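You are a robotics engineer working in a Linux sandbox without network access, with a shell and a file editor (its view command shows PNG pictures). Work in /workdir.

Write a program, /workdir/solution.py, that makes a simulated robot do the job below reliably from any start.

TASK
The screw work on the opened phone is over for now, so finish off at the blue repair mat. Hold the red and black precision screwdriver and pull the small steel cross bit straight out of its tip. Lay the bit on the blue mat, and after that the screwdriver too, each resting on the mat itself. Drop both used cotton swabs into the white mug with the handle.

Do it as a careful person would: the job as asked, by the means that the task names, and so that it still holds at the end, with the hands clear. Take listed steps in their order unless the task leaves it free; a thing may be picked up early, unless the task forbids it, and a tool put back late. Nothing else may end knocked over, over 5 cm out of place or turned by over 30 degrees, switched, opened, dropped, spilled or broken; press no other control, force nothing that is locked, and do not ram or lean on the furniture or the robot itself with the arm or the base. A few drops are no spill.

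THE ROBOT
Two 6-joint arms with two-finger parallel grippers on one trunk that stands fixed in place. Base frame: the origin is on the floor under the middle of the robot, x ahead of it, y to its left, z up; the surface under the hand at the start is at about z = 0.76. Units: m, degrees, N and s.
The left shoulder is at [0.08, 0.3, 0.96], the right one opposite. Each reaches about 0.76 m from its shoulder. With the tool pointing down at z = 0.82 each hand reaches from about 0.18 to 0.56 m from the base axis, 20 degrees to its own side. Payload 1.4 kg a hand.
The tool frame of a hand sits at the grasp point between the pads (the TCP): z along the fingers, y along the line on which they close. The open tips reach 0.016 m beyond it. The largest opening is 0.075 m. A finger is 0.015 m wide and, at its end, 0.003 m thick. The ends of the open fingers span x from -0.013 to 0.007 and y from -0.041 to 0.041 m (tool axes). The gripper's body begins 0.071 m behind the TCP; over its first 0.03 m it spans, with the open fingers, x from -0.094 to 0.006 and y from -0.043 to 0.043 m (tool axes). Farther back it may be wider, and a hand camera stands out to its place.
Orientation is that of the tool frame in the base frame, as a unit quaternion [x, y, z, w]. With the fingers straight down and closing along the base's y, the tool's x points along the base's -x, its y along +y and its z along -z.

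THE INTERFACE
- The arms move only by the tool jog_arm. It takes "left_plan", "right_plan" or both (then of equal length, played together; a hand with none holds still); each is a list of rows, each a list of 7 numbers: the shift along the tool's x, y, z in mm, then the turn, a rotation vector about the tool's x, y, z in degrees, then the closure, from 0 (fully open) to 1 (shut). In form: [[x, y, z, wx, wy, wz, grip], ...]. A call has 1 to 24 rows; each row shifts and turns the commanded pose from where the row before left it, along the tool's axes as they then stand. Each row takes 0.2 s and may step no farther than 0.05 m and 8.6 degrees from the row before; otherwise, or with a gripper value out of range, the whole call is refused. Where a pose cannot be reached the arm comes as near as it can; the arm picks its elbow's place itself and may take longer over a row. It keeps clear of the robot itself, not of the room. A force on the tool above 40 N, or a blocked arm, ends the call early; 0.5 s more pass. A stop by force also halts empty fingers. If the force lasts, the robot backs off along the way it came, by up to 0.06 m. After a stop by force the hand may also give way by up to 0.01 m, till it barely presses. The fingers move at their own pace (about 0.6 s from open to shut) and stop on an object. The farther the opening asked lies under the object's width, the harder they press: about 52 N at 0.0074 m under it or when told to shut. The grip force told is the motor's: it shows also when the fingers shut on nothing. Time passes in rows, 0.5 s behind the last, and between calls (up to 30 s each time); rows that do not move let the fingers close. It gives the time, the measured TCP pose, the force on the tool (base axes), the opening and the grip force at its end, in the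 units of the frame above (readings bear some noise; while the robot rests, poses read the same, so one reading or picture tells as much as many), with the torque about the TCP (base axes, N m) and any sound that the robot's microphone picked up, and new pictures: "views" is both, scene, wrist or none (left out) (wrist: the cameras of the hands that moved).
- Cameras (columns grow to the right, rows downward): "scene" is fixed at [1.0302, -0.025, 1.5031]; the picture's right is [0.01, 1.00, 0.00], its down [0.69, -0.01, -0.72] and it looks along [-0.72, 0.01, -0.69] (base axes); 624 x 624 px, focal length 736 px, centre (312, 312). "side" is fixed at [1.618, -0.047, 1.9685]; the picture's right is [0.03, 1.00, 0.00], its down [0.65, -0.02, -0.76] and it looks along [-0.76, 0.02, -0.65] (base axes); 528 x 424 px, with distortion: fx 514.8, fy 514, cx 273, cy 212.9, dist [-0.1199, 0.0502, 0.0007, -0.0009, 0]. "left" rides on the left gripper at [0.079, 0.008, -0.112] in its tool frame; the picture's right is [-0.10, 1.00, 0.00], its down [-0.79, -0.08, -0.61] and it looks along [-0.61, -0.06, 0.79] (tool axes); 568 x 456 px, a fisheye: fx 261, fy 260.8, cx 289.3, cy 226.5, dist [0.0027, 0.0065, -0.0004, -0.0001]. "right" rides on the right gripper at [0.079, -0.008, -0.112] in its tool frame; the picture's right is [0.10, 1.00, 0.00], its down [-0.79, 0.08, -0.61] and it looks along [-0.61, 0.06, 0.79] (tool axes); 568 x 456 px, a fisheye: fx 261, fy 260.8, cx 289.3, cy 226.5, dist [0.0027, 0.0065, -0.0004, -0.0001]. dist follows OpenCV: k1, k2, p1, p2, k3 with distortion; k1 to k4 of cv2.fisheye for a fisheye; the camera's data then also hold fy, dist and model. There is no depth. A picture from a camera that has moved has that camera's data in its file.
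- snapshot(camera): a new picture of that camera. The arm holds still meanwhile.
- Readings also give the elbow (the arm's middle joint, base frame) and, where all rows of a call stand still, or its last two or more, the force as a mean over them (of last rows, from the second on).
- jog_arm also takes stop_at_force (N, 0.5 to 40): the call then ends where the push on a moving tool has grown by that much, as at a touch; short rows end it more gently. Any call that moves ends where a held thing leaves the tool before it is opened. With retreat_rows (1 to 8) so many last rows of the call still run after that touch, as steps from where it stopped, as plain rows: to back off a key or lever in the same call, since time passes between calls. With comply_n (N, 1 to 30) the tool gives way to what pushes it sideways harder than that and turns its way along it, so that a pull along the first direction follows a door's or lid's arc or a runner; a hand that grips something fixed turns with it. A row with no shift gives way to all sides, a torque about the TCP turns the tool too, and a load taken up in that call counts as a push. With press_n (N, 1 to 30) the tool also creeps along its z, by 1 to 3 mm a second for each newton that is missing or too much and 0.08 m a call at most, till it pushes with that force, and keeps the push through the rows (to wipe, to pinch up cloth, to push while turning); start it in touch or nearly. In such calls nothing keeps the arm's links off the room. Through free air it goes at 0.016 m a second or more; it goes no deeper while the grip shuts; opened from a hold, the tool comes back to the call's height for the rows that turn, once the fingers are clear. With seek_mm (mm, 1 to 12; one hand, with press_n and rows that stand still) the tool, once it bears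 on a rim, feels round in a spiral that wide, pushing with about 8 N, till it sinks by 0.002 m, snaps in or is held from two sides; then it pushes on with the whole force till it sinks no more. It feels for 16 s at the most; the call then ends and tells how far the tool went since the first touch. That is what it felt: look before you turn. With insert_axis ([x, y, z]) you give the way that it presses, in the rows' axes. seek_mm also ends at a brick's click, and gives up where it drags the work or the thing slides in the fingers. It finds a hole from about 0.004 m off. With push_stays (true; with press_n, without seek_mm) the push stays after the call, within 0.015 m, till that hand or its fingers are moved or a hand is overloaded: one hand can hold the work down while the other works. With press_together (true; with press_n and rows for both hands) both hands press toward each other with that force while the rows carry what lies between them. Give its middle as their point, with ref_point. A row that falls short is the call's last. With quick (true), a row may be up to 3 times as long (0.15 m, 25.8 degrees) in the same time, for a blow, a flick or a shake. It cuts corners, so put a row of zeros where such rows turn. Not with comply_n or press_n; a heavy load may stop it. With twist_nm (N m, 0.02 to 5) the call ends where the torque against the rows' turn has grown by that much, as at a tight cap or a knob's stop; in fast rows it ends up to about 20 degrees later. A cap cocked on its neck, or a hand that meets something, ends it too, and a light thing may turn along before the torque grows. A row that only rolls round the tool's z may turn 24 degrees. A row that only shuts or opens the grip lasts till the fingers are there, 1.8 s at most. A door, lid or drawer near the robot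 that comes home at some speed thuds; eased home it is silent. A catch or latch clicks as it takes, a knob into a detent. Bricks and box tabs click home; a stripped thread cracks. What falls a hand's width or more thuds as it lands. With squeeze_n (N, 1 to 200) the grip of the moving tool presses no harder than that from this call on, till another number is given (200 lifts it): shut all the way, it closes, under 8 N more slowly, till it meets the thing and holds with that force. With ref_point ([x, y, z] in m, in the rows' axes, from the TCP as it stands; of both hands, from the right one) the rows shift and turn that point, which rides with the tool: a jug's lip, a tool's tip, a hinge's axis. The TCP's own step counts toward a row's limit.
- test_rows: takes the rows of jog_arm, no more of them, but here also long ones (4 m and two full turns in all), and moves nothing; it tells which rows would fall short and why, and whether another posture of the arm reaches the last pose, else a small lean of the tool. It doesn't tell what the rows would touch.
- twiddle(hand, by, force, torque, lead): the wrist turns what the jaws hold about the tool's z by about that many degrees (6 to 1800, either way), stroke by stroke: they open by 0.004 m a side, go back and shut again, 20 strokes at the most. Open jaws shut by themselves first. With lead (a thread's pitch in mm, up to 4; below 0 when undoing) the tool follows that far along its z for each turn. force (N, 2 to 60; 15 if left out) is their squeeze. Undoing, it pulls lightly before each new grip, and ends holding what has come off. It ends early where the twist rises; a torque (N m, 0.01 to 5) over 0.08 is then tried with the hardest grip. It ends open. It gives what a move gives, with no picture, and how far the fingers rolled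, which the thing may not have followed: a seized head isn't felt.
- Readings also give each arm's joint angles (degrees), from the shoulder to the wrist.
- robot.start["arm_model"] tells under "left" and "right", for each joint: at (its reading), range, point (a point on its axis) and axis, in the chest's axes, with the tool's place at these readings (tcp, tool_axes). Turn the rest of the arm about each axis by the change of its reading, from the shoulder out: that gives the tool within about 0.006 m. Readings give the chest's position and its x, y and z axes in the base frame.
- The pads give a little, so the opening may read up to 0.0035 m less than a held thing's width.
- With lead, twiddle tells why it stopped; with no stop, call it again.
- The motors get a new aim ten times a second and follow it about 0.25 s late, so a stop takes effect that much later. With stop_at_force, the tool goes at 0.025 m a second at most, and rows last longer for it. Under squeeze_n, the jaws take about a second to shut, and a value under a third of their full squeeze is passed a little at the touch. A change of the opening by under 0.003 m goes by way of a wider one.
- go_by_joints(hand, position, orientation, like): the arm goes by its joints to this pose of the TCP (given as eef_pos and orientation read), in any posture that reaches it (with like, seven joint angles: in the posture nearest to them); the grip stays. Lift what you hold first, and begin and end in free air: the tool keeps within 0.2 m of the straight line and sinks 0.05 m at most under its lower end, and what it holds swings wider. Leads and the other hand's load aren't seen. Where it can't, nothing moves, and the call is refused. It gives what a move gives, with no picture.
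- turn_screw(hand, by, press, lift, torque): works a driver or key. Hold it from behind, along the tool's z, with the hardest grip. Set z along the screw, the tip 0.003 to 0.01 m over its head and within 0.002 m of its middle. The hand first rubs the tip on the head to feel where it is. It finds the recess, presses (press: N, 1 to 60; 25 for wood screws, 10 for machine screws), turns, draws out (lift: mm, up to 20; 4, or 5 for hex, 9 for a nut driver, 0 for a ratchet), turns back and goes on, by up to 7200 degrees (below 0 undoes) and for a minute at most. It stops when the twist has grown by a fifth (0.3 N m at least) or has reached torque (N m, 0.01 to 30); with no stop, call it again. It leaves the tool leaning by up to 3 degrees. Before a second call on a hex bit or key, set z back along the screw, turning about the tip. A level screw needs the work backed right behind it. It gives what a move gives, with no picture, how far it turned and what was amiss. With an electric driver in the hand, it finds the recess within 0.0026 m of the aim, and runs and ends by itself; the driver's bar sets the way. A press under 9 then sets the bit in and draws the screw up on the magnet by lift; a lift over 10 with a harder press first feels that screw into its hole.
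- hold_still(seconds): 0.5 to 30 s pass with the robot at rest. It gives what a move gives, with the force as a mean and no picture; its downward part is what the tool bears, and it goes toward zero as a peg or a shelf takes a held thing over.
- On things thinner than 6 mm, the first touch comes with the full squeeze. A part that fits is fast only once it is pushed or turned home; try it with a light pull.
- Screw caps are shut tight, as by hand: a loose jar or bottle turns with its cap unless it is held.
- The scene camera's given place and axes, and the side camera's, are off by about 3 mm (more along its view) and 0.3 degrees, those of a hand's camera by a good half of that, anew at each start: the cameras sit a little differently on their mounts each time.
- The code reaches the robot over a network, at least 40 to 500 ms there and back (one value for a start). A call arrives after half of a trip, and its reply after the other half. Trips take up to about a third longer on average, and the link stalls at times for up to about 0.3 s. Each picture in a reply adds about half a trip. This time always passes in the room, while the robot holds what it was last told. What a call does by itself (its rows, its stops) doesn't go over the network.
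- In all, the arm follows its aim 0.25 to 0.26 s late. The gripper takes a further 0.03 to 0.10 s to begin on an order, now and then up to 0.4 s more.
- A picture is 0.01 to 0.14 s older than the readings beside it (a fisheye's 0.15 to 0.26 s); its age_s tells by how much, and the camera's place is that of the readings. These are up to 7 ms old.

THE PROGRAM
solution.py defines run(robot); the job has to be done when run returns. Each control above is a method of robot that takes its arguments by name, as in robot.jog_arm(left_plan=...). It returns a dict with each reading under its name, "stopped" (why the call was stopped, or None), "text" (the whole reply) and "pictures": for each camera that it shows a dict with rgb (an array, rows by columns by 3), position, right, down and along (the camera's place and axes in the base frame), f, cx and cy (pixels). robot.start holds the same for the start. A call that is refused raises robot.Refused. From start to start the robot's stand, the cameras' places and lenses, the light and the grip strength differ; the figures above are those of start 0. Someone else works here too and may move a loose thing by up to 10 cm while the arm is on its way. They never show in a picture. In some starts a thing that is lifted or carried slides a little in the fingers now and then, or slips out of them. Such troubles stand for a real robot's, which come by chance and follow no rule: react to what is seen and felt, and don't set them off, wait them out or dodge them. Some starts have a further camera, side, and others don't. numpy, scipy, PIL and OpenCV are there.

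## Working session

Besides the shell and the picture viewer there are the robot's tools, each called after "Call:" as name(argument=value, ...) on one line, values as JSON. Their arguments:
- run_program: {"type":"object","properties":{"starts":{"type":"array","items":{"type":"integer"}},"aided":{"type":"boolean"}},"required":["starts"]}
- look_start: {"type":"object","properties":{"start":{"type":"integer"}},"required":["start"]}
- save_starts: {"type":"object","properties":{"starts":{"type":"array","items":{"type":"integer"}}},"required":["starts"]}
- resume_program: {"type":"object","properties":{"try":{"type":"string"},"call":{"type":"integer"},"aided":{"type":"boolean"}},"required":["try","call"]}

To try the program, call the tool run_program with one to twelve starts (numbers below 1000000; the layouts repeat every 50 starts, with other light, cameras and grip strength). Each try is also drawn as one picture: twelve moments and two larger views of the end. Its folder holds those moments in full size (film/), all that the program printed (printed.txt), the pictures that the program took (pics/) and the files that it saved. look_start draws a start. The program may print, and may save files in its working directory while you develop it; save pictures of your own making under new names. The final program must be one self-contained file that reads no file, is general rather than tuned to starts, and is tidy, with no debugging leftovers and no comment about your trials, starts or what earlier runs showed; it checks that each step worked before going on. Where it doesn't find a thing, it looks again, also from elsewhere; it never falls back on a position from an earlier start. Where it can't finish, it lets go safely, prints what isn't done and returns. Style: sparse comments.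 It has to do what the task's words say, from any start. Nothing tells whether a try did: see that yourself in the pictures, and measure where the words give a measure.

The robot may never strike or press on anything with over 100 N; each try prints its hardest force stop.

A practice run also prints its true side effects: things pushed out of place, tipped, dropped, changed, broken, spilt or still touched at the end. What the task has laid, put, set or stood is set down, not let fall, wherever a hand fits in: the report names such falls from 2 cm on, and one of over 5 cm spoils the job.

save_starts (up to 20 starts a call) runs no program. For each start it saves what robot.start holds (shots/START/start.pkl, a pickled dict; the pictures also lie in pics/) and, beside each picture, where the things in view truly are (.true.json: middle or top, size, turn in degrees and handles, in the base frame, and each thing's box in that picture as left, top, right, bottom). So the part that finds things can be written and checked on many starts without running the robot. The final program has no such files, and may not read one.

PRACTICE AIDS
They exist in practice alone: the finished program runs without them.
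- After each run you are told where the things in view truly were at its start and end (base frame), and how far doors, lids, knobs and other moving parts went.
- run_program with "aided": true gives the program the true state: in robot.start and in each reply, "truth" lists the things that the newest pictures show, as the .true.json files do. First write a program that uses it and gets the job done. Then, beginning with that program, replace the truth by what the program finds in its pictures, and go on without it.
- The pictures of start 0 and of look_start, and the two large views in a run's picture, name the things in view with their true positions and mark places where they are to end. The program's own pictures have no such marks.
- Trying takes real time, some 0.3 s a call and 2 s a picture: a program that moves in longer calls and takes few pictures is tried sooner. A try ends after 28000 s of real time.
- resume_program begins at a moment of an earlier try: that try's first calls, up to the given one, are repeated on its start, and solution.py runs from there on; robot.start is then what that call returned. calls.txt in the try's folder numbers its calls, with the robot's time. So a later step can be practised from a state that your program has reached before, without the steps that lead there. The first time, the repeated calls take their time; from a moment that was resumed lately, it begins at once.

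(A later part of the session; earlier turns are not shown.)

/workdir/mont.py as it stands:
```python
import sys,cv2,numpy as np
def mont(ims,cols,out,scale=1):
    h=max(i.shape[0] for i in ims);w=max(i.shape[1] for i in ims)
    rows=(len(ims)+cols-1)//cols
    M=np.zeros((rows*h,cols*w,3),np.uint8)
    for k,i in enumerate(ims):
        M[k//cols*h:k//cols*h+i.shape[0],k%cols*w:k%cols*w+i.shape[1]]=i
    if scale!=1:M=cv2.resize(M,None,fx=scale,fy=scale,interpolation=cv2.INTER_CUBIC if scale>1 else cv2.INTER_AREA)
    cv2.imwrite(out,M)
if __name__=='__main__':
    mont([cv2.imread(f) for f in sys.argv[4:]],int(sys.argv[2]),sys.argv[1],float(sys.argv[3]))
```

Call:
run_program(starts=[526,3527,12528,44529,98530,161531,274532,359533,487534,613535,742536,888537])

```text
start 526: the program ran to its end; ended at 209 s after 136 calls; force stops 0; side effects: none; picture: runs/038_start526/film.png
truly, at the start (base frame, m): precision screwdriver middle [0.227, -0.216, 0.772], turned 10.0 degrees; silicone repair mat middle [0.368, 0.028, 0.763], turned -90.0 degrees; used cotton swab middle [0.409, 0.037, 0.765], turned -69.0 degrees; mug middle [0.608, 0.004, 0.808], turned -90.0 degrees; used cotton swab middle [0.37, 0.099, 0.765], turned 147.0 degrees; plastic spacer frame middle [0.345, 0.338, 0.857], turned -100.0 degrees; foam pad case lid middle [0.328, 0.345, 0.851], turned to -0.0 degrees (shut 0.0, open 170.0); pry pick case lid middle [0.332, 0.361, 0.873], turned to -0.0 degrees (shut 0.0, open 170.0); pry pick case middle [0.332, 0.361, 0.862], turned -109.0 degrees; solder paste box middle [0.437, 0.351, 0.815], turned -81.0 degrees; black foam pad middle [0.328, 0.345, 0.837], turned -109.0 degrees; foam pad case middle [0.328, 0.345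, 0.84], turned -109.0 degrees; pry pick middle [0.362, 0.389, 0.855], turned -10.0 degrees; pry pick middle [0.31, 0.348, 0.855], turned -80.0 degrees; pry pick middle [0.315, 0.387, 0.855], turned 60.0 degrees; black extension lead middle [0.401, -0.278, 0.765]
truly, at the end (base frame, m): precision screwdriver middle [0.339, -0.127, 0.771], turned 89.0 degrees; silicone repair mat middle [0.368, 0.028, 0.763], turned -90.0 degrees; mug middle [0.608, 0.004, 0.808], turned -90.0 degrees; used cotton swab middle [0.605, 0.016, 0.797], turned 154.0 degrees; plastic spacer frame middle [0.345, 0.338, 0.857], turned -100.0 degrees; pry pick case lid middle [0.332, 0.361, 0.873], turned to -0.0 degrees (shut 0.0, open 170.0); foam pad case lid middle [0.328, 0.345, 0.851], turned to -0.0 degrees (shut 0.0, open 170.0); pry pick case middle [0.332, 0.361, 0.862], turned -109.0 degrees; pry pick middle [0.362, 0.389, 0.855], turned -10.0 degrees; black foam pad middle [0.328, 0.345, 0.837], turned -109.0 degrees; foam pad case middle [0.328, 0.345, 0.84], turned -109.0 degrees; pry pick middle [0.31, 0.348, 0.855], turned -80.0 degrees; solder paste box middle [0.437, 0.351, 0.815], turned -81.0 degrees; pry pick middle [0.315, 0.387, 0.855], turned 60.0 degrees; tool case lid middle [0.455, 0.39, 0.801], turned to -0.0 degrees (shut 0.0, open 110.0); multimeter box lid middle [0.298, 0.389, 0.83], turned to -0.0 degrees (shut 0.0, open 150.0)
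truly, parts that move: foam pad case lid turns from 0 (shut) to 170 (open) degrees: -0 at the start, -0 to -0 on the way, -0 at the end; pry pick case lid turns from 0 (shut) to 170 (open) degrees: -0 at the start, -0 to -0 on the way, -0 at the end; tool case lid turns from 0 (shut) to 110 (open) degrees: -0 at the start, -0 to -0 on the way, -0 at the end; tweezer leaf turns from 3 (shut) to 0 (open) degrees: 3.2 at the start, 3.2 to 3.2 on the way, 3.2 at the end; screwdriver swivel cap turns from 0 (shut) to 360 (open) degrees: 0 at the start, -1.8 to 0 on the way, -0.7 at the end; battery plug turns from 0 (shut) to 80 (open) degrees: -0 at the start, -0 to -0 on the way, -0 at the end; new battery plug turns from 0 (shut) to 80 (open) degrees: 80 at the start, 80 to 80 on the way, 80 at the end; multimeter box lid turns from 0 (shut) to 150 (open) degrees: -0 at the start, -0 to -0 on the way, -0 at the end
The job is done.

start 3527: the program ran to its end; ended at 245 s after 131 calls; force stops 0; side effects: none; picture: runs/038_start3527/film.png
truly, at the start (base frame, m): precision screwdriver middle [0.227, -0.166, 0.772], turned 10.0 degrees; silicone repair mat middle [0.368, 0.078, 0.763], turned -90.0 degrees; used cotton swab middle [0.409, 0.087, 0.765], turned -69.0 degrees; mug middle [0.608, 0.054, 0.808], turned -90.0 degrees; used cotton swab middle [0.37, 0.149, 0.765], turned 147.0 degrees; plastic spacer frame middle [0.345, 0.388, 0.857], turned -100.0 degrees; wrapper scrap middle [0.389, -0.35, 0.791], turned -131.0 degrees; cracker middle [0.371, -0.365, 0.789], turned -133.0 degrees; cracker middle [0.37, -0.362, 0.784], turned -129.0 degrees; foam pad case lid middle [0.328, 0.395, 0.851], turned to -0.0 degrees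 (shut 0.0, open 170.0); cracker middle [0.37, -0.36, 0.78], turned -131.0 degrees; scouring pad middle [0.449, 0.295, 0.77]; cracker middle [0.369, -0.357, 0.775], turned -134.0 degrees; black foam pad middle [0.328, 0.395, 0.837], turned -109.0 degrees; foam pad case middle [0.328, 0.395, 0.84], turned -109.0 degrees; pry pick case lid middle [0.332, 0.411, 0.873], turned to -0.0 degrees (shut 0.0, open 170.0)
truly, at the end (base frame, m): precision screwdriver middle [0.346, -0.07, 0.771], turned 102.0 degrees; silicone repair mat middle [0.368, 0.078, 0.763], turned -90.0 degrees; mug middle [0.608, 0.054, 0.808], turned -90.0 degrees; used cotton swab middle [0.609, 0.074, 0.787], turned 164.0 degrees; plastic spacer frame middle [0.345, 0.388, 0.857], turned -100.0 degrees; pry pick case lid middle [0.332, 0.411, 0.873], turned to -0.0 degrees (shut 0.0, open 170.0); foam pad case lid middle [0.328, 0.395, 0.851], turned to -0.0 degrees (shut 0.0, open 170.0); pry pick case middle [0.332, 0.411, 0.862], turned -109.0 degrees; wrapper scrap middle [0.389, -0.35, 0.791], turned -131.0 degrees; black foam pad middle [0.328, 0.395, 0.837], turned -109.0 degrees; foam pad case middle [0.328, 0.395, 0.84], turned -109.0 degrees; solder paste box middle [0.437, 0.401, 0.815], turned -81.0 degrees; pry pick middle [0.31, 0.398, 0.855], turned -80.0 degrees; pry pick middle [0.362, 0.439, 0.855], turned -10.0 degrees; cracker middle [0.371, -0.365, 0.789], turned -133.0 degrees; cracker middle [0.37, -0.362, 0.784], turned -129.0 degrees
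truly, parts that move: foam pad case lid turns from 0 (shut) to 170 (open) degrees: -0 at the start, -0 to -0 on the way, -0 at the end; pry pick case lid turns from 0 (shut) to 170 (open) degrees: -0 at the start, -0 to -0 on the way, -0 at the end; tweezer leaf turns from 3 (shut) to 0 (open) degrees: 3.2 at the start, 3.2 to 3.2 on the way, 3.2 at the end; screwdriver swivel cap turns from 0 (shut) to 360 (open) degrees: 0 at the start, 0 to 1.5 on the way, 0.4 at the end; battery plug turns from 0 (shut) to 80 (open) degrees: -0 at the start, -0 to -0 on the way, -0 at the end; new battery plug turns from 0 (shut) to 80 (open) degrees: 80 at the start, 80 to 80 on the way, 80 at the end
The job is done.

start 12528: the program ran to its end; ended at 243 s after 133 calls; force stops 0; side effects: none; picture: runs/038_start12528/film.png
truly, at the start (base frame, m): precision screwdriver middle [0.277, -0.166, 0.772], turned 10.0 degrees; silicone repair mat middle [0.418, 0.078, 0.763], turned -90.0 degrees; used cotton swab middle [0.459, 0.087, 0.765], turned -69.0 degrees; mug middle [0.658, 0.054, 0.808], turned -90.0 degrees; used cotton swab middle [0.42, 0.149, 0.765], turned 147.0 degrees; wrapper scrap middle [0.439, -0.35, 0.791], turned -131.0 degrees; pry pick middle [0.36, 0.398, 0.855], turned -80.0 degrees; cracker middle [0.421, -0.365, 0.789], turned -133.0 degrees; cracker middle [0.42, -0.362, 0.784], turned -129.0 degrees; cracker middle [0.42, -0.36, 0.78], turned -131.0 degrees; cracker middle [0.419, -0.357, 0.775], turned -134.0 degrees; foam pad case lid middle [0.378, 0.395, 0.851], turned to -0.0 degrees (shut 0.0, open 170.0); cracker middle [0.419, -0.355, 0.771], turned -131.0 degrees; plastic spacer frame middle [0.395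, 0.388, 0.857], turned -100.0 degrees; cracker middle [0.418, -0.352, 0.766], turned -131.0 degrees; black foam pad middle [0.378, 0.395, 0.837], turned -109.0 degrees
truly, at the end (base frame, m): precision screwdriver middle [0.396, -0.076, 0.771], turned 95.0 degrees; silicone repair mat middle [0.418, 0.078, 0.763], turned -90.0 degrees; used cotton swab middle [0.666, 0.062, 0.799], turned -26.0 degrees; mug middle [0.658, 0.054, 0.808], turned -90.0 degrees; used cotton swab middle [0.658, 0.07, 0.788], turned 172.0 degrees; pry pick middle [0.36, 0.398, 0.855], turned -80.0 degrees; foam pad case lid middle [0.378, 0.395, 0.851], turned to -0.0 degrees (shut 0.0, open 170.0); plastic spacer frame middle [0.395, 0.388, 0.857], turned -100.0 degrees; pry pick case lid middle [0.382, 0.411, 0.873], turned to -0.0 degrees (shut 0.0, open 170.0); pry pick case middle [0.382, 0.411, 0.862], turned -109.0 degrees; black foam pad middle [0.378, 0.395, 0.837], turned -109.0 degrees; foam pad case middle [0.378, 0.395, 0.84], turned -109.0 degrees; wrapper scrap middle [0.439, -0.35, 0.791], turned -131.0 degrees; pry pick middle [0.365, 0.437, 0.855], turned 60.0 degrees; cracker middle [0.421, -0.365, 0.789], turned -133.0 degrees; cracker middle [0.42, -0.362, 0.784], turned -129.0 degrees
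truly, parts that move: foam pad case lid turns from 0 (shut) to 170 (open) degrees: -0 at the start, -0 to -0 on the way, -0 at the end; pry pick case lid turns from 0 (shut) to 170 (open) degrees: -0 at the start, -0 to -0 on the way, -0 at the end; tweezer leaf turns from 3 (shut) to 0 (open) degrees: 3.2 at the start, 3.2 to 3.2 on the way, 3.2 at the end; screwdriver swivel cap turns from 0 (shut) to 360 (open) degrees: 0 at the start, -5.5 to 0 on the way, -1.9 at the end; battery plug turns from 0 (shut) to 80 (open) degrees: -0 at the start, -0 to -0 on the way, -0 at the end; new battery plug turns from 0 (shut) to 80 (open) degrees: 80 at the start, 80 to 80 on the way, 80 at the end
The job is done.

start 44529: the program ran to its end; ended at 208 s after 136 calls; force stops 0; side effects: none; picture: runs/038_start44529/film.png
truly, at the start (base frame, m): precision screwdriver middle [0.327, -0.166, 0.772], turned 10.0 degrees; silicone repair mat middle [0.468, 0.078, 0.763], turned -90.0 degrees; used cotton swab middle [0.509, 0.087, 0.765], turned -69.0 degrees; mug middle [0.708, 0.054, 0.808], turned -90.0 degrees; used cotton swab middle [0.47, 0.149, 0.765], turned 147.0 degrees; pry pick middle [0.41, 0.398, 0.855], turned -80.0 degrees; plastic spacer frame middle [0.445, 0.388, 0.857], turned -100.0 degrees; foam pad case lid middle [0.428, 0.395, 0.851], turned to -0.0 degrees (shut 0.0, open 170.0); black foam pad middle [0.428, 0.395, 0.837], turned -109.0 degrees; foam pad case middle [0.428, 0.395, 0.84], turned -109.0 degrees; pry pick case lid middle [0.432, 0.411, 0.873], turned to -0.0 degrees (shut 0.0, open 170.0); pry pick case middle [0.432, 0.411, 0.862], turned -109.0 degrees; thin black cable middle [0.373, -0.25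, 0.763]; cracker middle [0.471, -0.365, 0.789], turned -133.0 degrees; cracker middle [0.47, -0.362, 0.784], turned -129.0 degrees; plate middle [0.447, -0.368, 0.774], turned -90.0 degrees
truly, at the end (base frame, m): precision screwdriver middle [0.443, -0.08, 0.771], turned 88.0 degrees; silicone repair mat middle [0.468, 0.078, 0.763], turned -90.0 degrees; used cotton swab middle [0.718, 0.062, 0.799], turned -25.0 degrees; mug middle [0.708, 0.054, 0.808], turned -90.0 degrees; used cotton swab middle [0.709, 0.064, 0.799], turned 161.0 degrees; plastic spacer frame middle [0.445, 0.388, 0.857], turned -100.0 degrees; pry pick middle [0.41, 0.398, 0.855], turned -80.0 degrees; pry pick case lid middle [0.432, 0.411, 0.873], turned to -0.0 degrees (shut 0.0, open 170.0); foam pad case lid middle [0.428, 0.395, 0.851], turned to -0.0 degrees (shut 0.0, open 170.0); pry pick case middle [0.432, 0.411, 0.862], turned -109.0 degrees; black foam pad middle [0.428, 0.395, 0.837], turned -109.0 degrees; foam pad case middle [0.428, 0.395, 0.84], turned -109.0 degrees; pry pick middle [0.415, 0.437, 0.855], turned 60.0 degrees; pry pick middle [0.462, 0.439, 0.855], turned -10.0 degrees; multimeter box lid middle [0.398, 0.439, 0.83], turned to -0.0 degrees (shut 0.0, open 150.0); cracker middle [0.471, -0.365, 0.789], turned -133.0 degrees
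truly, parts that move: foam pad case lid turns from 0 (shut) to 170 (open) degrees: -0 at the start, -0 to -0 on the way, -0 at the end; pry pick case lid turns from 0 (shut) to 170 (open) degrees: -0 at the start, -0 to -0 on the way, -0 at the end; multimeter box lid turns from 0 (shut) to 150 (open) degrees: -0 at the start, -0 to -0 on the way, -0 at the end; screwdriver swivel cap turns from 0 (shut) to 360 (open) degrees: 0 at the start, -1.5 to 0 on the way, -1.5 at the end; tweezer leaf turns from 3 (shut) to 0 (open) degrees: 3.2 at the start, 3.2 to 3.2 on the way, 3.2 at the end; battery plug turns from 0 (shut) to 80 (open) degrees: -0 at the start, -0 to -0 on the way, -0 at the end; new battery plug turns from 0 (shut) to 80 (open) degrees: 80 at the start, 80 to 80 on the way, 80 at the end
The job is done.

start 98530: the program ran to its end; ended at 250 s after 134 calls; force stops 0; side effects: none; picture: runs/038_start98530/film.png
truly, at the start (base frame, m): precision screwdriver middle [0.227, -0.216, 0.772], turned 10.0 degrees; silicone repair mat middle [0.368, 0.028, 0.763], turned -90.0 degrees; used cotton swab middle [0.409, 0.037, 0.765], turned -69.0 degrees; mug middle [0.608, 0.004, 0.808], turned -90.0 degrees; used cotton swab middle [0.37, 0.099, 0.765], turned 147.0 degrees; plastic spacer frame middle [0.345, 0.338, 0.857], turned -100.0 degrees; foam pad case lid middle [0.328, 0.345, 0.851], turned to -0.0 degrees (shut 0.0, open 170.0); pry pick case lid middle [0.332, 0.361, 0.873], turned to -0.0 degrees (shut 0.0, open 170.0); solder paste box middle [0.437, 0.351, 0.815], turned -81.0 degrees; pry pick case middle [0.332, 0.361, 0.862], turned -109.0 degrees; black foam pad middle [0.328, 0.345, 0.837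], turned -109.0 degrees; foam pad case middle [0.328, 0.345, 0.84], turned -109.0 degrees; pry pick middle [0.362, 0.389, 0.855], turned -10.0 degrees; pry pick middle [0.31, 0.348, 0.855], turned -80.0 degrees; pry pick middle [0.315, 0.387, 0.855], turned 60.0 degrees; black extension lead middle [0.401, -0.278, 0.765]
truly, at the end (base frame, m): precision screwdriver middle [0.345, -0.126, 0.771], turned 96.0 degrees; silicone repair mat middle [0.368, 0.028, 0.763], turned -90.0 degrees; used cotton swab middle [0.618, 0.01, 0.8], turned -31.0 degrees; mug middle [0.608, 0.004, 0.808], turned -90.0 degrees; used cotton swab middle [0.608, 0.02, 0.788], turned 172.0 degrees; plastic spacer frame middle [0.345, 0.338, 0.857], turned -100.0 degrees; pry pick case lid middle [0.332, 0.361, 0.873], turned to -0.0 degrees (shut 0.0, open 170.0); foam pad case lid middle [0.328, 0.345, 0.851], turned to -0.0 degrees (shut 0.0, open 170.0); pry pick case middle [0.332, 0.361, 0.862], turned -109.0 degrees; pry pick middle [0.362, 0.389, 0.855], turned -10.0 degrees; black foam pad middle [0.328, 0.345, 0.837], turned -109.0 degrees; pry pick middle [0.31, 0.348, 0.855], turned -80.0 degrees; foam pad case middle [0.328, 0.345, 0.84], turned -109.0 degrees; pry pick middle [0.315, 0.387, 0.855], turned 60.0 degrees; solder paste box middle [0.437, 0.351, 0.815], turned -81.0 degrees; multimeter box lid middle [0.298, 0.389, 0.83], turned to -0.0 degrees (shut 0.0, open 150.0)
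truly, parts that move: foam pad case lid turns from 0 (shut) to 170 (open) degrees: -0 at the start, -0 to -0 on the way, -0 at the end; pry pick case lid turns from 0 (shut) to 170 (open) degrees: -0 at the start, -0 to -0 on the way, -0 at the end; multimeter box lid turns from 0 (shut) to 150 (open) degrees: -0 at the start, -0 to -0 on the way, -0 at the end; tweezer leaf turns from 3 (shut) to 0 (open) degrees: 3.2 at the start, 3.2 to 3.2 on the way, 3.2 at the end; screwdriver swivel cap turns from 0 (shut) to 360 (open) degrees: 0 at the start, -1.9 to 0.4 on the way, 0.1 at the end; battery plug turns from 0 (shut) to 80 (open) degrees: -0 at the start, -0 to -0 on the way, -0 at the end; new battery plug turns from 0 (shut) to 80 (open) degrees: 80 at the start, 80 to 80 on the way, 80 at the end
The job is done.

start 161531: the program ran to its end; ended at 238 s after 131 calls; force stops 0; side effects: none; picture: runs/038_start161531/film.png
truly, at the start (base frame, m): precision screwdriver middle [0.227, -0.166, 0.772], turned 10.0 degrees; silicone repair mat middle [0.368, 0.078, 0.763], turned -90.0 degrees; used cotton swab middle [0.409, 0.087, 0.765], turned -69.0 degrees; mug middle [0.608, 0.054, 0.808], turned -90.0 degrees; used cotton swab middle [0.37, 0.149, 0.765], turned 147.0 degrees; plastic spacer frame middle [0.345, 0.388, 0.857], turned -100.0 degrees; wrapper scrap middle [0.389, -0.35, 0.791], turned -131.0 degrees; cracker middle [0.371, -0.365, 0.789], turned -133.0 degrees; cracker middle [0.37, -0.362, 0.784], turned -129.0 degrees; foam pad case lid middle [0.328, 0.395, 0.851], turned to -0.0 degrees (shut 0.0, open 170.0); cracker middle [0.37, -0.36, 0.78], turned -131.0 degrees; cracker middle [0.369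, -0.357, 0.775], turned -134.0 degrees; black foam pad middle [0.328, 0.395, 0.837], turned -109.0 degrees; foam pad case middle [0.328, 0.395, 0.84], turned -109.0 degrees; pry pick case lid middle [0.332, 0.411, 0.873], turned to -0.0 degrees (shut 0.0, open 170.0); cracker middle [0.369, -0.355, 0.771], turned -131.0 degrees
truly, at the end (base frame, m): precision screwdriver middle [0.345, -0.074, 0.771], turned 96.0 degrees; silicone repair mat middle [0.368, 0.078, 0.763], turned -90.0 degrees; mug middle [0.608, 0.054, 0.808], turned -90.0 degrees; plastic spacer frame middle [0.345, 0.388, 0.857], turned -100.0 degrees; pry pick case lid middle [0.332, 0.411, 0.873], turned to -0.0 degrees (shut 0.0, open 170.0); foam pad case lid middle [0.328, 0.395, 0.851], turned to -0.0 degrees (shut 0.0, open 170.0); pry pick case middle [0.332, 0.411, 0.862], turned -109.0 degrees; black foam pad middle [0.328, 0.395, 0.837], turned -109.0 degrees; foam pad case middle [0.328, 0.395, 0.84], turned -109.0 degrees; pry pick middle [0.31, 0.398, 0.855], turned -80.0 degrees; pry pick middle [0.362, 0.439, 0.855], turned -10.0 degrees; solder paste box middle [0.437, 0.401, 0.815], turned -81.0 degrees; wrapper scrap middle [0.389, -0.35, 0.791], turned -131.0 degrees; cracker middle [0.371, -0.365, 0.789], turned -133.0 degrees; pry pick middle [0.315, 0.437, 0.855], turned 60.0 degrees; cracker middle [0.37, -0.362, 0.784], turned -129.0 degrees
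truly, parts that move: foam pad case lid turns from 0 (shut) to 170 (open) degrees: -0 at the start, -0 to -0 on the way, -0 at the end; pry pick case lid turns from 0 (shut) to 170 (open) degrees: -0 at the start, -0 to -0 on the way, -0 at the end; tweezer leaf turns from 3 (shut) to 0 (open) degrees: 3.2 at the start, 3.2 to 3.2 on the way, 3.2 at the end; screwdriver swivel cap turns from 0 (shut) to 360 (open) degrees: 0 at the start, -0.7 to 0.4 on the way, 0.4 at the end; battery plug turns from 0 (shut) to 80 (open) degrees: -0 at the start, -0 to -0 on the way, -0 at the end; new battery plug turns from 0 (shut) to 80 (open) degrees: 80 at the start, 80 to 80 on the way, 80 at the end
The job is done.

start 274532: the program ran to its end; ended at 209 s after 130 calls; force stops 0; side effects: none; picture: runs/038_start274532/film.png
truly, at the start (base frame, m): precision screwdriver middle [0.277, -0.166, 0.772], turned 10.0 degrees; silicone repair mat middle [0.418, 0.078, 0.763], turned -90.0 degrees; used cotton swab middle [0.459, 0.087, 0.765], turned -69.0 degrees; mug middle [0.658, 0.054, 0.808], turned -90.0 degrees; used cotton swab middle [0.42, 0.149, 0.765], turned 147.0 degrees; pry pick middle [0.36, 0.398, 0.855], turned -80.0 degrees; wrapper scrap middle [0.439, -0.35, 0.791], turned -131.0 degrees; cracker middle [0.421, -0.365, 0.789], turned -133.0 degrees; foam pad case lid middle [0.378, 0.395, 0.851], turned to -0.0 degrees (shut 0.0, open 170.0); cracker middle [0.42, -0.362, 0.784], turned -129.0 degrees; cracker middle [0.42, -0.36, 0.78], turned -131.0 degrees; plastic spacer frame middle [0.395, 0.388, 0.857], turned -100.0 degrees; black foam pad middle [0.378, 0.395, 0.837], turned -109.0 degrees; foam pad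 case middle [0.378, 0.395, 0.84], turned -109.0 degrees; cracker middle [0.419, -0.357, 0.775], turned -134.0 degrees; cracker middle [0.419, -0.355, 0.771], turned -131.0 degrees
truly, at the end (base frame, m): precision screwdriver middle [0.39, -0.079, 0.771], turned 91.0 degrees; silicone repair mat middle [0.418, 0.078, 0.763], turned -90.0 degrees; mug middle [0.658, 0.054, 0.808], turned -90.0 degrees; pry pick middle [0.36, 0.398, 0.855], turned -80.0 degrees; foam pad case lid middle [0.378, 0.395, 0.851], turned to -0.0 degrees (shut 0.0, open 170.0); pry pick case lid middle [0.382, 0.411, 0.873], turned to -0.0 degrees (shut 0.0, open 170.0); plastic spacer frame middle [0.395, 0.388, 0.857], turned -100.0 degrees; pry pick case middle [0.382, 0.411, 0.862], turned -109.0 degrees; black foam pad middle [0.378, 0.395, 0.837], turned -109.0 degrees; foam pad case middle [0.378, 0.395, 0.84], turned -109.0 degrees; wrapper scrap middle [0.439, -0.35, 0.791], turned -131.0 degrees; pry pick middle [0.365, 0.437, 0.855], turned 60.0 degrees; cracker middle [0.421, -0.365, 0.789], turned -133.0 degrees; cracker middle [0.42, -0.362, 0.784], turned -129.0 degrees; cracker middle [0.42, -0.36, 0.78], turned -131.0 degrees; cracker middle [0.419, -0.357, 0.775], turned -134.0 degrees
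truly, parts that move: foam pad case lid turns from 0 (shut) to 170 (open) degrees: -0 at the start, -0 to -0 on the way, -0 at the end; pry pick case lid turns from 0 (shut) to 170 (open) degrees: -0 at the start, -0 to -0 on the way, -0 at the end; tweezer leaf turns from 3 (shut) to 0 (open) degrees: 3.2 at the start, 3.2 to 3.2 on the way, 3.2 at the end; screwdriver swivel cap turns from 0 (shut) to 360 (open) degrees: 0 at the start, -3.5 to 0.8 on the way, 0.8 at the end; battery plug turns from 0 (shut) to 80 (open) degrees: -0 at the start, -0 to -0 on the way, -0 at the end; new battery plug turns from 0 (shut) to 80 (open) degrees: 80 at the start, 80 to 80 on the way, 80 at the end
The job is done.

start 359533: the program ran to its end; ended at 195 s after 128 calls; force stops 0; side effects: none; picture: runs/038_start359533/film.png
truly, at the start (base frame, m): precision screwdriver middle [0.227, -0.216, 0.772], turned 10.0 degrees; silicone repair mat middle [0.368, 0.028, 0.763], turned -90.0 degrees; used cotton swab middle [0.409, 0.037, 0.765], turned -69.0 degrees; mug middle [0.608, 0.004, 0.808], turned -90.0 degrees; used cotton swab middle [0.37, 0.099, 0.765], turned 147.0 degrees; plastic spacer frame middle [0.345, 0.338, 0.857], turned -100.0 degrees; foam pad case lid middle [0.328, 0.345, 0.851], turned to -0.0 degrees (shut 0.0, open 170.0); pry pick case lid middle [0.332, 0.361, 0.873], turned to -0.0 degrees (shut 0.0, open 170.0); pry pick case middle [0.332, 0.361, 0.862], turned -109.0 degrees; solder paste box middle [0.437, 0.351, 0.815], turned -81.0 degrees; black foam pad middle [0.328, 0.345, 0.837], turned -109.0 degrees; foam pad case middle [0.328, 0.345, 0.84], turned -109.0 degrees; pry pick middle [0.362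, 0.389, 0.855], turned -10.0 degrees; pry pick middle [0.31, 0.348, 0.855], turned -80.0 degrees; pry pick middle [0.315, 0.387, 0.855], turned 60.0 degrees; black extension lead middle [0.401, -0.278, 0.765]
truly, at the end (base frame, m): precision screwdriver middle [0.339, -0.129, 0.771], turned 89.0 degrees; silicone repair mat middle [0.368, 0.028, 0.763], turned -90.0 degrees; used cotton swab middle [0.613, 0.009, 0.799], turned -33.0 degrees; mug middle [0.608, 0.004, 0.808], turned -90.0 degrees; used cotton swab middle [0.621, 0.013, 0.811], turned 160.0 degrees; plastic spacer frame middle [0.345, 0.338, 0.857], turned -100.0 degrees; pry pick case lid middle [0.332, 0.361, 0.873], turned to -0.0 degrees (shut 0.0, open 170.0); pry pick case middle [0.332, 0.361, 0.862], turned -109.0 degrees; pry pick middle [0.362, 0.389, 0.855], turned -10.0 degrees; foam pad case lid middle [0.328, 0.345, 0.851], turned to -0.0 degrees (shut 0.0, open 170.0); pry pick middle [0.31, 0.348, 0.855], turned -80.0 degrees; black foam pad middle [0.328, 0.345, 0.837], turned -109.0 degrees; foam pad case middle [0.328, 0.345, 0.84], turned -109.0 degrees; pry pick middle [0.315, 0.387, 0.855], turned 60.0 degrees; solder paste box middle [0.437, 0.351, 0.815], turned -81.0 degrees; multimeter box lid middle [0.298, 0.389, 0.83], turned to -0.0 degrees (shut 0.0, open 150.0)
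truly, parts that move: foam pad case lid turns from 0 (shut) to 170 (open) degrees: -0 at the start, -0 to -0 on the way, -0 at the end; pry pick case lid turns from 0 (shut) to 170 (open) degrees: -0 at the start, -0 to -0 on the way, -0 at the end; multimeter box lid turns from 0 (shut) to 150 (open) degrees: -0 at the start, -0 to -0 on the way, -0 at the end; tweezer leaf turns from 3 (shut) to 0 (open) degrees: 3.2 at the start, 3.2 to 3.2 on the way, 3.2 at the end; screwdriver swivel cap turns from 0 (shut) to 360 (open) degrees: 0 at the start, -0.2 to 0 on the way, -0.1 at the end; battery plug turns from 0 (shut) to 80 (open) degrees: -0 at the start, -0 to -0 on the way, -0 at the end; new battery plug turns from 0 (shut) to 80 (open) degrees: 80 at the start, 80 to 80 on the way, 80 at the end
The job is done.

start 487534: the program ran to its end; ended at 229 s after 135 calls; force stops 0; side effects: none; picture: runs/038_start487534/film.png
truly, at the start (base frame, m): precision screwdriver middle [0.227, -0.166, 0.772], turned 10.0 degrees; silicone repair mat middle [0.368, 0.078, 0.763], turned -90.0 degrees; used cotton swab middle [0.409, 0.087, 0.765], turned -69.0 degrees; mug middle [0.608, 0.054, 0.808], turned -90.0 degrees; used cotton swab middle [0.37, 0.149, 0.765], turned 147.0 degrees; plastic spacer frame middle [0.345, 0.388, 0.857], turned -100.0 degrees; wrapper scrap middle [0.389, -0.35, 0.791], turned -131.0 degrees; cracker middle [0.371, -0.365, 0.789], turned -133.0 degrees; cracker middle [0.37, -0.362, 0.784], turned -129.0 degrees; foam pad case lid middle [0.328, 0.395, 0.851], turned to -0.0 degrees (shut 0.0, open 170.0); cracker middle [0.37, -0.36, 0.78], turned -131.0 degrees; cracker middle [0.369,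 -0.357, 0.775], turned -134.0 degrees; scouring pad middle [0.449, 0.295, 0.77]; black foam pad middle [0.328, 0.395, 0.837], turned -109.0 degrees; foam pad case middle [0.328, 0.395, 0.84], turned -109.0 degrees; cracker middle [0.369, -0.355, 0.771], turned -131.0 degrees
truly, at the end (base frame, m): precision screwdriver middle [0.347, -0.075, 0.771], turned 95.0 degrees; silicone repair mat middle [0.368, 0.078, 0.763], turned -90.0 degrees; used cotton swab middle [0.618, 0.065, 0.799], turned -26.0 degrees; mug middle [0.608, 0.054, 0.808], turned -90.0 degrees; used cotton swab middle [0.608, 0.071, 0.787], turned 171.0 degrees; plastic spacer frame middle [0.345, 0.388, 0.857], turned -100.0 degrees; pry pick case lid middle [0.332, 0.411, 0.873], turned to -0.0 degrees (shut 0.0, open 170.0); foam pad case lid middle [0.328, 0.395, 0.851], turned to -0.0 degrees (shut 0.0, open 170.0); pry pick case middle [0.332, 0.411, 0.862], turned -109.0 degrees; black foam pad middle [0.328, 0.395, 0.837], turned -109.0 degrees; pry pick middle [0.31, 0.398, 0.855], turned -80.0 degrees; foam pad case middle [0.328, 0.395, 0.84], turned -109.0 degrees; pry pick middle [0.362, 0.439, 0.855], turned -10.0 degrees; wrapper scrap middle [0.389, -0.35, 0.791], turned -131.0 degrees; solder paste box middle [0.437, 0.401, 0.815], turned -81.0 degrees; cracker middle [0.371, -0.365, 0.789], turned -133.0 degrees
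truly, parts that move: foam pad case lid turns from 0 (shut) to 170 (open) degrees: -0 at the start, -0 to -0 on the way, -0 at the end; pry pick case lid turns from 0 (shut) to 170 (open) degrees: -0 at the start, -0 to -0 on the way, -0 at the end; tweezer leaf turns from 3 (shut) to 0 (open) degrees: 3.2 at the start, 3.2 to 3.2 on the way, 3.2 at the end; screwdriver swivel cap turns from 0 (shut) to 360 (open) degrees: 0 at the start, -1.3 to 0.6 on the way, 0.6 at the end; battery plug turns from 0 (shut) to 80 (open) degrees: -0 at the start, -0 to -0 on the way, -0 at the end; new battery plug turns from 0 (shut) to 80 (open) degrees: 80 at the start, 80 to 80 on the way, 80 at the end
The job is done.

start 613535: the program ran to its end; ended at 202 s after 130 calls; force stops 0; side effects: none; picture: runs/038_start613535/film.png
truly, at the start (base frame, m): precision screwdriver middle [0.277, -0.166, 0.772], turned 10.0 degrees; silicone repair mat middle [0.418, 0.078, 0.763], turned -90.0 degrees; used cotton swab middle [0.459, 0.087, 0.765], turned -69.0 degrees; mug middle [0.658, 0.054, 0.808], turned -90.0 degrees; used cotton swab middle [0.42, 0.149, 0.765], turned 147.0 degrees; pry pick middle [0.36, 0.398, 0.855], turned -80.0 degrees; wrapper scrap middle [0.439, -0.35, 0.791], turned -131.0 degrees; cracker middle [0.421, -0.365, 0.789], turned -133.0 degrees; cracker middle [0.42, -0.362, 0.784], turned -129.0 degrees; foam pad case lid middle [0.378, 0.395, 0.851], turned to -0.0 degrees (shut 0.0, open 170.0); cracker middle [0.42, -0.36, 0.78], turned -131.0 degrees; plastic spacer frame middle [0.395, 0.388, 0.857], turned -100.0 degrees; cracker middle [0.419, -0.357, 0.775], turned -134.0 degrees; black foam pad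 middle [0.378, 0.395, 0.837], turned -109.0 degrees; foam pad case middle [0.378, 0.395, 0.84], turned -109.0 degrees; cracker middle [0.419, -0.355, 0.771], turned -131.0 degrees
truly, at the end (base frame, m): precision screwdriver middle [0.402, -0.074, 0.771], turned 95.0 degrees; silicone repair mat middle [0.418, 0.078, 0.763], turned -90.0 degrees; used cotton swab middle [0.668, 0.063, 0.8], turned -27.0 degrees; mug middle [0.658, 0.054, 0.808], turned -90.0 degrees; used cotton swab middle [0.669, 0.068, 0.8], turned 155.0 degrees; pry pick middle [0.36, 0.398, 0.855], turned -80.0 degrees; plastic spacer frame middle [0.395, 0.388, 0.857], turned -100.0 degrees; foam pad case lid middle [0.378, 0.395, 0.851], turned to -0.0 degrees (shut 0.0, open 170.0); pry pick case lid middle [0.382, 0.411, 0.873], turned to -0.0 degrees (shut 0.0, open 170.0); pry pick case middle [0.382, 0.411, 0.862], turned -109.0 degrees; black foam pad middle [0.378, 0.395, 0.837], turned -109.0 degrees; foam pad case middle [0.378, 0.395, 0.84], turned -109.0 degrees; wrapper scrap middle [0.439, -0.35, 0.791], turned -131.0 degrees; cracker middle [0.421, -0.365, 0.789], turned -133.0 degrees; pry pick middle [0.365, 0.437, 0.855], turned 60.0 degrees; cracker middle [0.42, -0.362, 0.784], turned -129.0 degrees
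truly, parts that move: foam pad case lid turns from 0 (shut) to 170 (open) degrees: -0 at the start, -0 to -0 on the way, -0 at the end; pry pick case lid turns from 0 (shut) to 170 (open) degrees: -0 at the start, -0 to -0 on the way, -0 at the end; tweezer leaf turns from 3 (shut) to 0 (open) degrees: 3.2 at the start, 3.2 to 3.2 on the way, 3.2 at the end; screwdriver swivel cap turns from 0 (shut) to 360 (open) degrees: 0 at the start, -3.1 to 0.7 on the way, 0.7 at the end; battery plug turns from 0 (shut) to 80 (open) degrees: -0 at the start, -0 to -0 on the way, -0 at the end; new battery plug turns from 0 (shut) to 80 (open) degrees: 80 at the start, 80 to 80 on the way, 80 at the end
The job is done.

start 742536: the program ran to its end; ended at 228 s after 131 calls; force stops 0; side effects: none; picture: runs/038_start742536/film.png
truly, at the start (base frame, m): precision screwdriver middle [0.227, -0.216, 0.772], turned 10.0 degrees; silicone repair mat middle [0.368, 0.028, 0.763], turned -90.0 degrees; used cotton swab middle [0.409, 0.037, 0.765], turned -69.0 degrees; mug middle [0.608, 0.004, 0.808], turned -90.0 degrees; used cotton swab middle [0.37, 0.099, 0.765], turned 147.0 degrees; plastic spacer frame middle [0.345, 0.338, 0.857], turned -100.0 degrees; foam pad case lid middle [0.328, 0.345, 0.851], turned to -0.0 degrees (shut 0.0, open 170.0); pry pick case lid middle [0.332, 0.361, 0.873], turned to -0.0 degrees (shut 0.0, open 170.0); pry pick case middle [0.332, 0.361, 0.862], turned -109.0 degrees; solder paste box middle [0.437, 0.351, 0.815], turned -81.0 degrees; black foam pad middle [0.328, 0.345, 0.837], turned -109.0 degrees; foam pad case middle [0.328, 0.345, 0.84], turned -109.0 degrees; pry pick middle [0.362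, 0.389, 0.855], turned -10.0 degrees; pry pick middle [0.31, 0.348, 0.855], turned -80.0 degrees; pry pick middle [0.315, 0.387, 0.855], turned 60.0 degrees; black extension lead middle [0.401, -0.278, 0.765]
truly, at the end (base frame, m): precision screwdriver middle [0.347, -0.113, 0.771], turned 103.0 degrees; silicone repair mat middle [0.368, 0.028, 0.763], turned -90.0 degrees; mug middle [0.608, 0.004, 0.808], turned -90.0 degrees; used cotton swab middle [0.612, 0.014, 0.8], turned 155.0 degrees; plastic spacer frame middle [0.345, 0.338, 0.857], turned -100.0 degrees; pry pick case lid middle [0.332, 0.361, 0.873], turned to -0.0 degrees (shut 0.0, open 170.0); foam pad case lid middle [0.328, 0.345, 0.851], turned to -0.0 degrees (shut 0.0, open 170.0); pry pick case middle [0.332, 0.361, 0.862], turned -109.0 degrees; pry pick middle [0.362, 0.389, 0.855], turned -10.0 degrees; pry pick middle [0.31, 0.348, 0.855], turned -80.0 degrees; black foam pad middle [0.328, 0.345, 0.837], turned -109.0 degrees; foam pad case middle [0.328, 0.345, 0.84], turned -109.0 degrees; pry pick middle [0.315, 0.387, 0.855], turned 60.0 degrees; solder paste box middle [0.437, 0.351, 0.815], turned -81.0 degrees; multimeter box lid middle [0.298, 0.389, 0.83], turned to -0.0 degrees (shut 0.0, open 150.0); tool case lid middle [0.455, 0.39, 0.801], turned to -0.0 degrees (shut 0.0, open 110.0)
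truly, parts that move: foam pad case lid turns from 0 (shut) to 170 (open) degrees: -0 at the start, -0 to -0 on the way, -0 at the end; pry pick case lid turns from 0 (shut) to 170 (open) degrees: -0 at the start, -0 to -0 on the way, -0 at the end; multimeter box lid turns from 0 (shut) to 150 (open) degrees: -0 at the start, -0 to -0 on the way, -0 at the end; tweezer leaf turns from 3 (shut) to 0 (open) degrees: 3.2 at the start, 3.2 to 3.2 on the way, 3.2 at the end; screwdriver swivel cap turns from 0 (shut) to 360 (open) degrees: 0 at the start, -4.2 to 1.1 on the way, 0.9 at the end; battery plug turns from 0 (shut) to 80 (open) degrees: -0 at the start, -0 to -0 on the way, -0 at the end; new battery plug turns from 0 (shut) to 80 (open) degrees: 80 at the start, 80 to 80 on the way, 80 at the end; tool case lid turns from 0 (shut) to 110 (open) degrees: -0 at the start, -0 to -0 on the way, -0 at the end
The job is done.

start 888537: the program ran to its end; ended at 232 s after 133 calls; force stops 0; side effects: none; picture: runs/038_start888537/film.png
truly, at the start (base frame, m): precision screwdriver middle [0.227, -0.166, 0.772], turned 10.0 degrees; silicone repair mat middle [0.368, 0.078, 0.763], turned -90.0 degrees; used cotton swab middle [0.409, 0.087, 0.765], turned -69.0 degrees; mug middle [0.608, 0.054, 0.808], turned -90.0 degrees; used cotton swab middle [0.37, 0.149, 0.765], turned 147.0 degrees; wrapper scrap middle [0.389, -0.35, 0.791], turned -131.0 degrees; plastic spacer frame middle [0.345, 0.388, 0.857], turned -100.0 degrees; cracker middle [0.371, -0.365, 0.789], turned -133.0 degrees; cracker middle [0.37, -0.362, 0.784], turned -129.0 degrees; cracker middle [0.37, -0.36, 0.78], turned -131.0 degrees; foam pad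 case lid middle [0.328, 0.395, 0.851], turned to -0.0 degrees (shut 0.0, open 170.0); scouring pad middle [0.449, 0.295, 0.77]; cracker middle [0.369, -0.357, 0.775], turned -134.0 degrees; cracker middle [0.369, -0.355, 0.771], turned -131.0 degrees; black foam pad middle [0.328, 0.395, 0.837], turned -109.0 degrees; solder paste box middle [0.437, 0.401, 0.815], turned -81.0 degrees
truly, at the end (base frame, m): precision screwdriver middle [0.348, -0.07, 0.771], turned 102.0 degrees; silicone repair mat middle [0.368, 0.078, 0.763], turned -90.0 degrees; mug middle [0.608, 0.054, 0.808], turned -90.0 degrees; plastic spacer frame middle [0.345, 0.388, 0.857], turned -100.0 degrees; pry pick case lid middle [0.332, 0.411, 0.873], turned to -0.0 degrees (shut 0.0, open 170.0); foam pad case lid middle [0.328, 0.395, 0.851], turned to -0.0 degrees (shut 0.0, open 170.0); pry pick case middle [0.332, 0.411, 0.862], turned -109.0 degrees; wrapper scrap middle [0.389, -0.35, 0.791], turned -131.0 degrees; black foam pad middle [0.328, 0.395, 0.837], turned -109.0 degrees; foam pad case middle [0.328, 0.395, 0.84], turned -109.0 degrees; solder paste box middle [0.437, 0.401, 0.815], turned -81.0 degrees; pry pick middle [0.31, 0.398, 0.855], turned -80.0 degrees; pry pick middle [0.362, 0.439, 0.855], turned -10.0 degrees; cracker middle [0.371, -0.365, 0.789], turned -133.0 degrees; cracker middle [0.37, -0.362, 0.784], turned -129.0 degrees; scouring pad middle [0.449, 0.295, 0.77]
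truly, parts that move: foam pad case lid turns from 0 (shut) to 170 (open) degrees: -0 at the start, -0 to -0 on the way, -0 at the end; pry pick case lid turns from 0 (shut) to 170 (open) degrees: -0 at the start, -0 to -0 on the way, -0 at the end; tweezer leaf turns from 3 (shut) to 0 (open) degrees: 3.2 at the start, 3.2 to 3.2 on the way, 3.2 at the end; screwdriver swivel cap turns from 0 (shut) to 360 (open) degrees: 0 at the start, 0 to 6.7 on the way, 1 at the end; battery plug turns from 0 (shut) to 80 (open) degrees: -0 at the start, -0 to -0 on the way, -0 at the end; new battery plug turns from 0 (shut) to 80 (open) degrees: 80 at the start, 80 to 80 on the way, 80 at the end
The job is done.
```

```bash
cd /workdir && md5sum solution.py && cat endpics.py && python3 endpics.py 38 && ls -la tmp/a.png
```

```text
940524af3aabd7caabbe99422fbbb84b  solution.py
import sys,glob,cv2
from mont import mont
ims=[]
for d in sorted(glob.glob('runs/%03d_*'%int(sys.argv[1]))):
    im=cv2.imread(sorted(glob.glob(d+'/film/*'))[-1])[160:400,150:470].copy()
    cv2.putText(im,d[14:],(2,12),0,.4,(0,255,0));ims.append(im)
mont(ims,4,'tmp/a.png',1.25)
-rw-r--r-- 1 agent agent 2293422 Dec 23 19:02 tmp/a.png
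```

View /workdir/tmp/a.png

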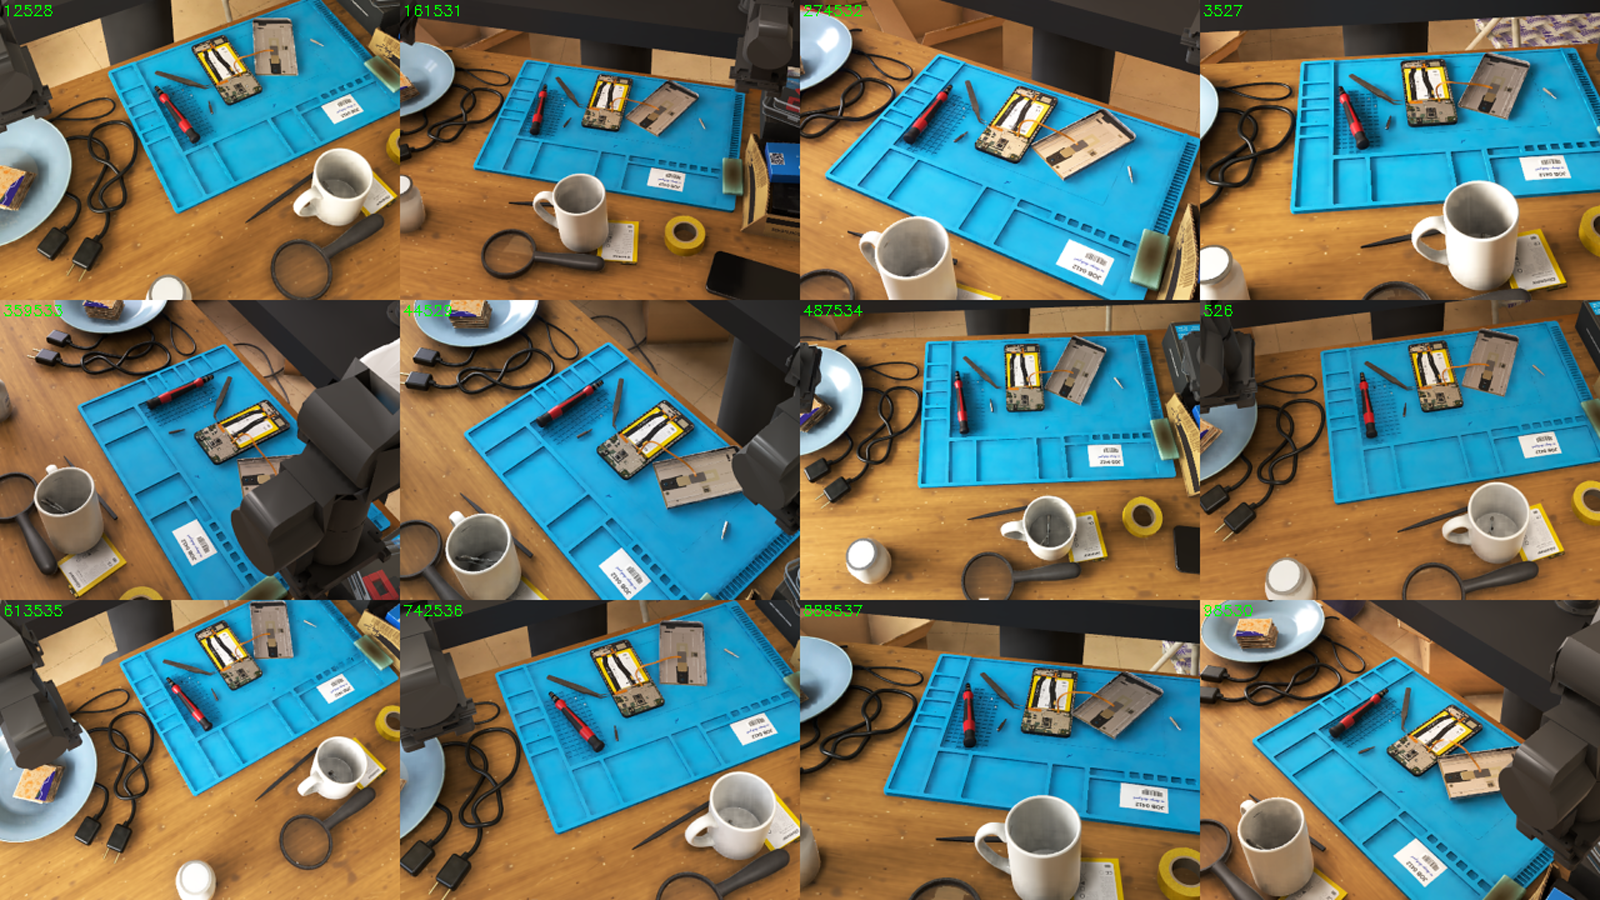

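```bash
cd /workdir && md5sum solution.py && ls runs | grep '^038' && d=$(ls -d runs/038_*359533) && ls $d $d/pics | head -150 && cat $d/printed.txt && cat mont.py
```

```text
940524af3aabd7caabbe99422fbbb84b  solution.py
038_start12528
038_start161531
038_start274532
038_start3527
038_start359533
038_start44529
038_start487534
038_start526
038_start613535
038_start742536
038_start888537
038_start98530
runs/038_start359533:
calls.txt
film
film.png
pics
printed.txt
solution.py

runs/038_start359533/pics:
000_left.json
000_left.png
000_right.json
000_right.png
000_scene.json
000_scene.png
000_side.json
000_side.png
003_scene.json
003_scene.png
004_side.json
004_side.png
006_left.json
006_left.png
009_left.json
009_left.png
013_right.json
013_right.png
014_right.json
014_right.png
015_scene.json
015_scene.png
016_side.json
016_side.png
019_right.json
019_right.png
021_right.json
021_right.png
032_right.json
032_right.png
034_left.json
034_left.png
035_right.json
035_right.png
038_left.json
038_left.png
039_right.json
039_right.png
041_left.json
041_left.png
042_right.json
042_right.png
046_left.json
046_left.png
047_right.json
047_right.png
051_left.json
051_left.png
059_left.json
059_left.png
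063_left.json
063_left.png
064_right.json
064_right.png
065_scene.json
065_scene.png
066_side.json
066_side.png
068_right.json
068_right.png
077_right.json
077_right.png
083_left.json
083_left.png
087_left.json
087_left.png
089_left.json
089_left.png
098_left.json
098_left.png
099_scene.json
099_scene.png
100_side.json
100_side.png
103_left.json
103_left.png
104_scene.json
104_scene.png
105_side.json
105_side.png
112_left.json
112_left.png
116_left.json
116_left.png
118_left.json
118_left.png
125_left.json
125_left.png
126_scene.json
126_scene.png
127_side.json
127_side.png
130_left.json
130_left.png
131_scene.json
131_scene.png
132_side.json
132_side.png
139_left.json
139_left.png
140_scene.json
140_scene.png
141_side.json
141_side.png
144_left.json
144_left.png
145_scene.json
145_scene.png
146_side.json
146_side.png
The job is done.
import sys,cv2,numpy as np
def mont(ims,cols,out,scale=1):
    h=max(i.shape[0] for i in ims);w=max(i.shape[1] for i in ims)
    rows=(len(ims)+cols-1)//cols
    M=np.zeros((rows*h,cols*w,3),np.uint8)
    for k,i in enumerate(ims):
        M[k//cols*h:k//cols*h+i.shape[0],k%cols*w:k%cols*w+i.shape[1]]=i
    if scale!=1:M=cv2.resize(M,None,fx=scale,fy=scale,interpolation=cv2.INTER_CUBIC if scale>1 else cv2.INTER_AREA)
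    cv2.imwrite(out,M)
if __name__=='__main__':
    mont([cv2.imread(f) for f in sys.argv[4:]],int(sys.argv[2]),sys.argv[1],float(sys.argv[3]))
```

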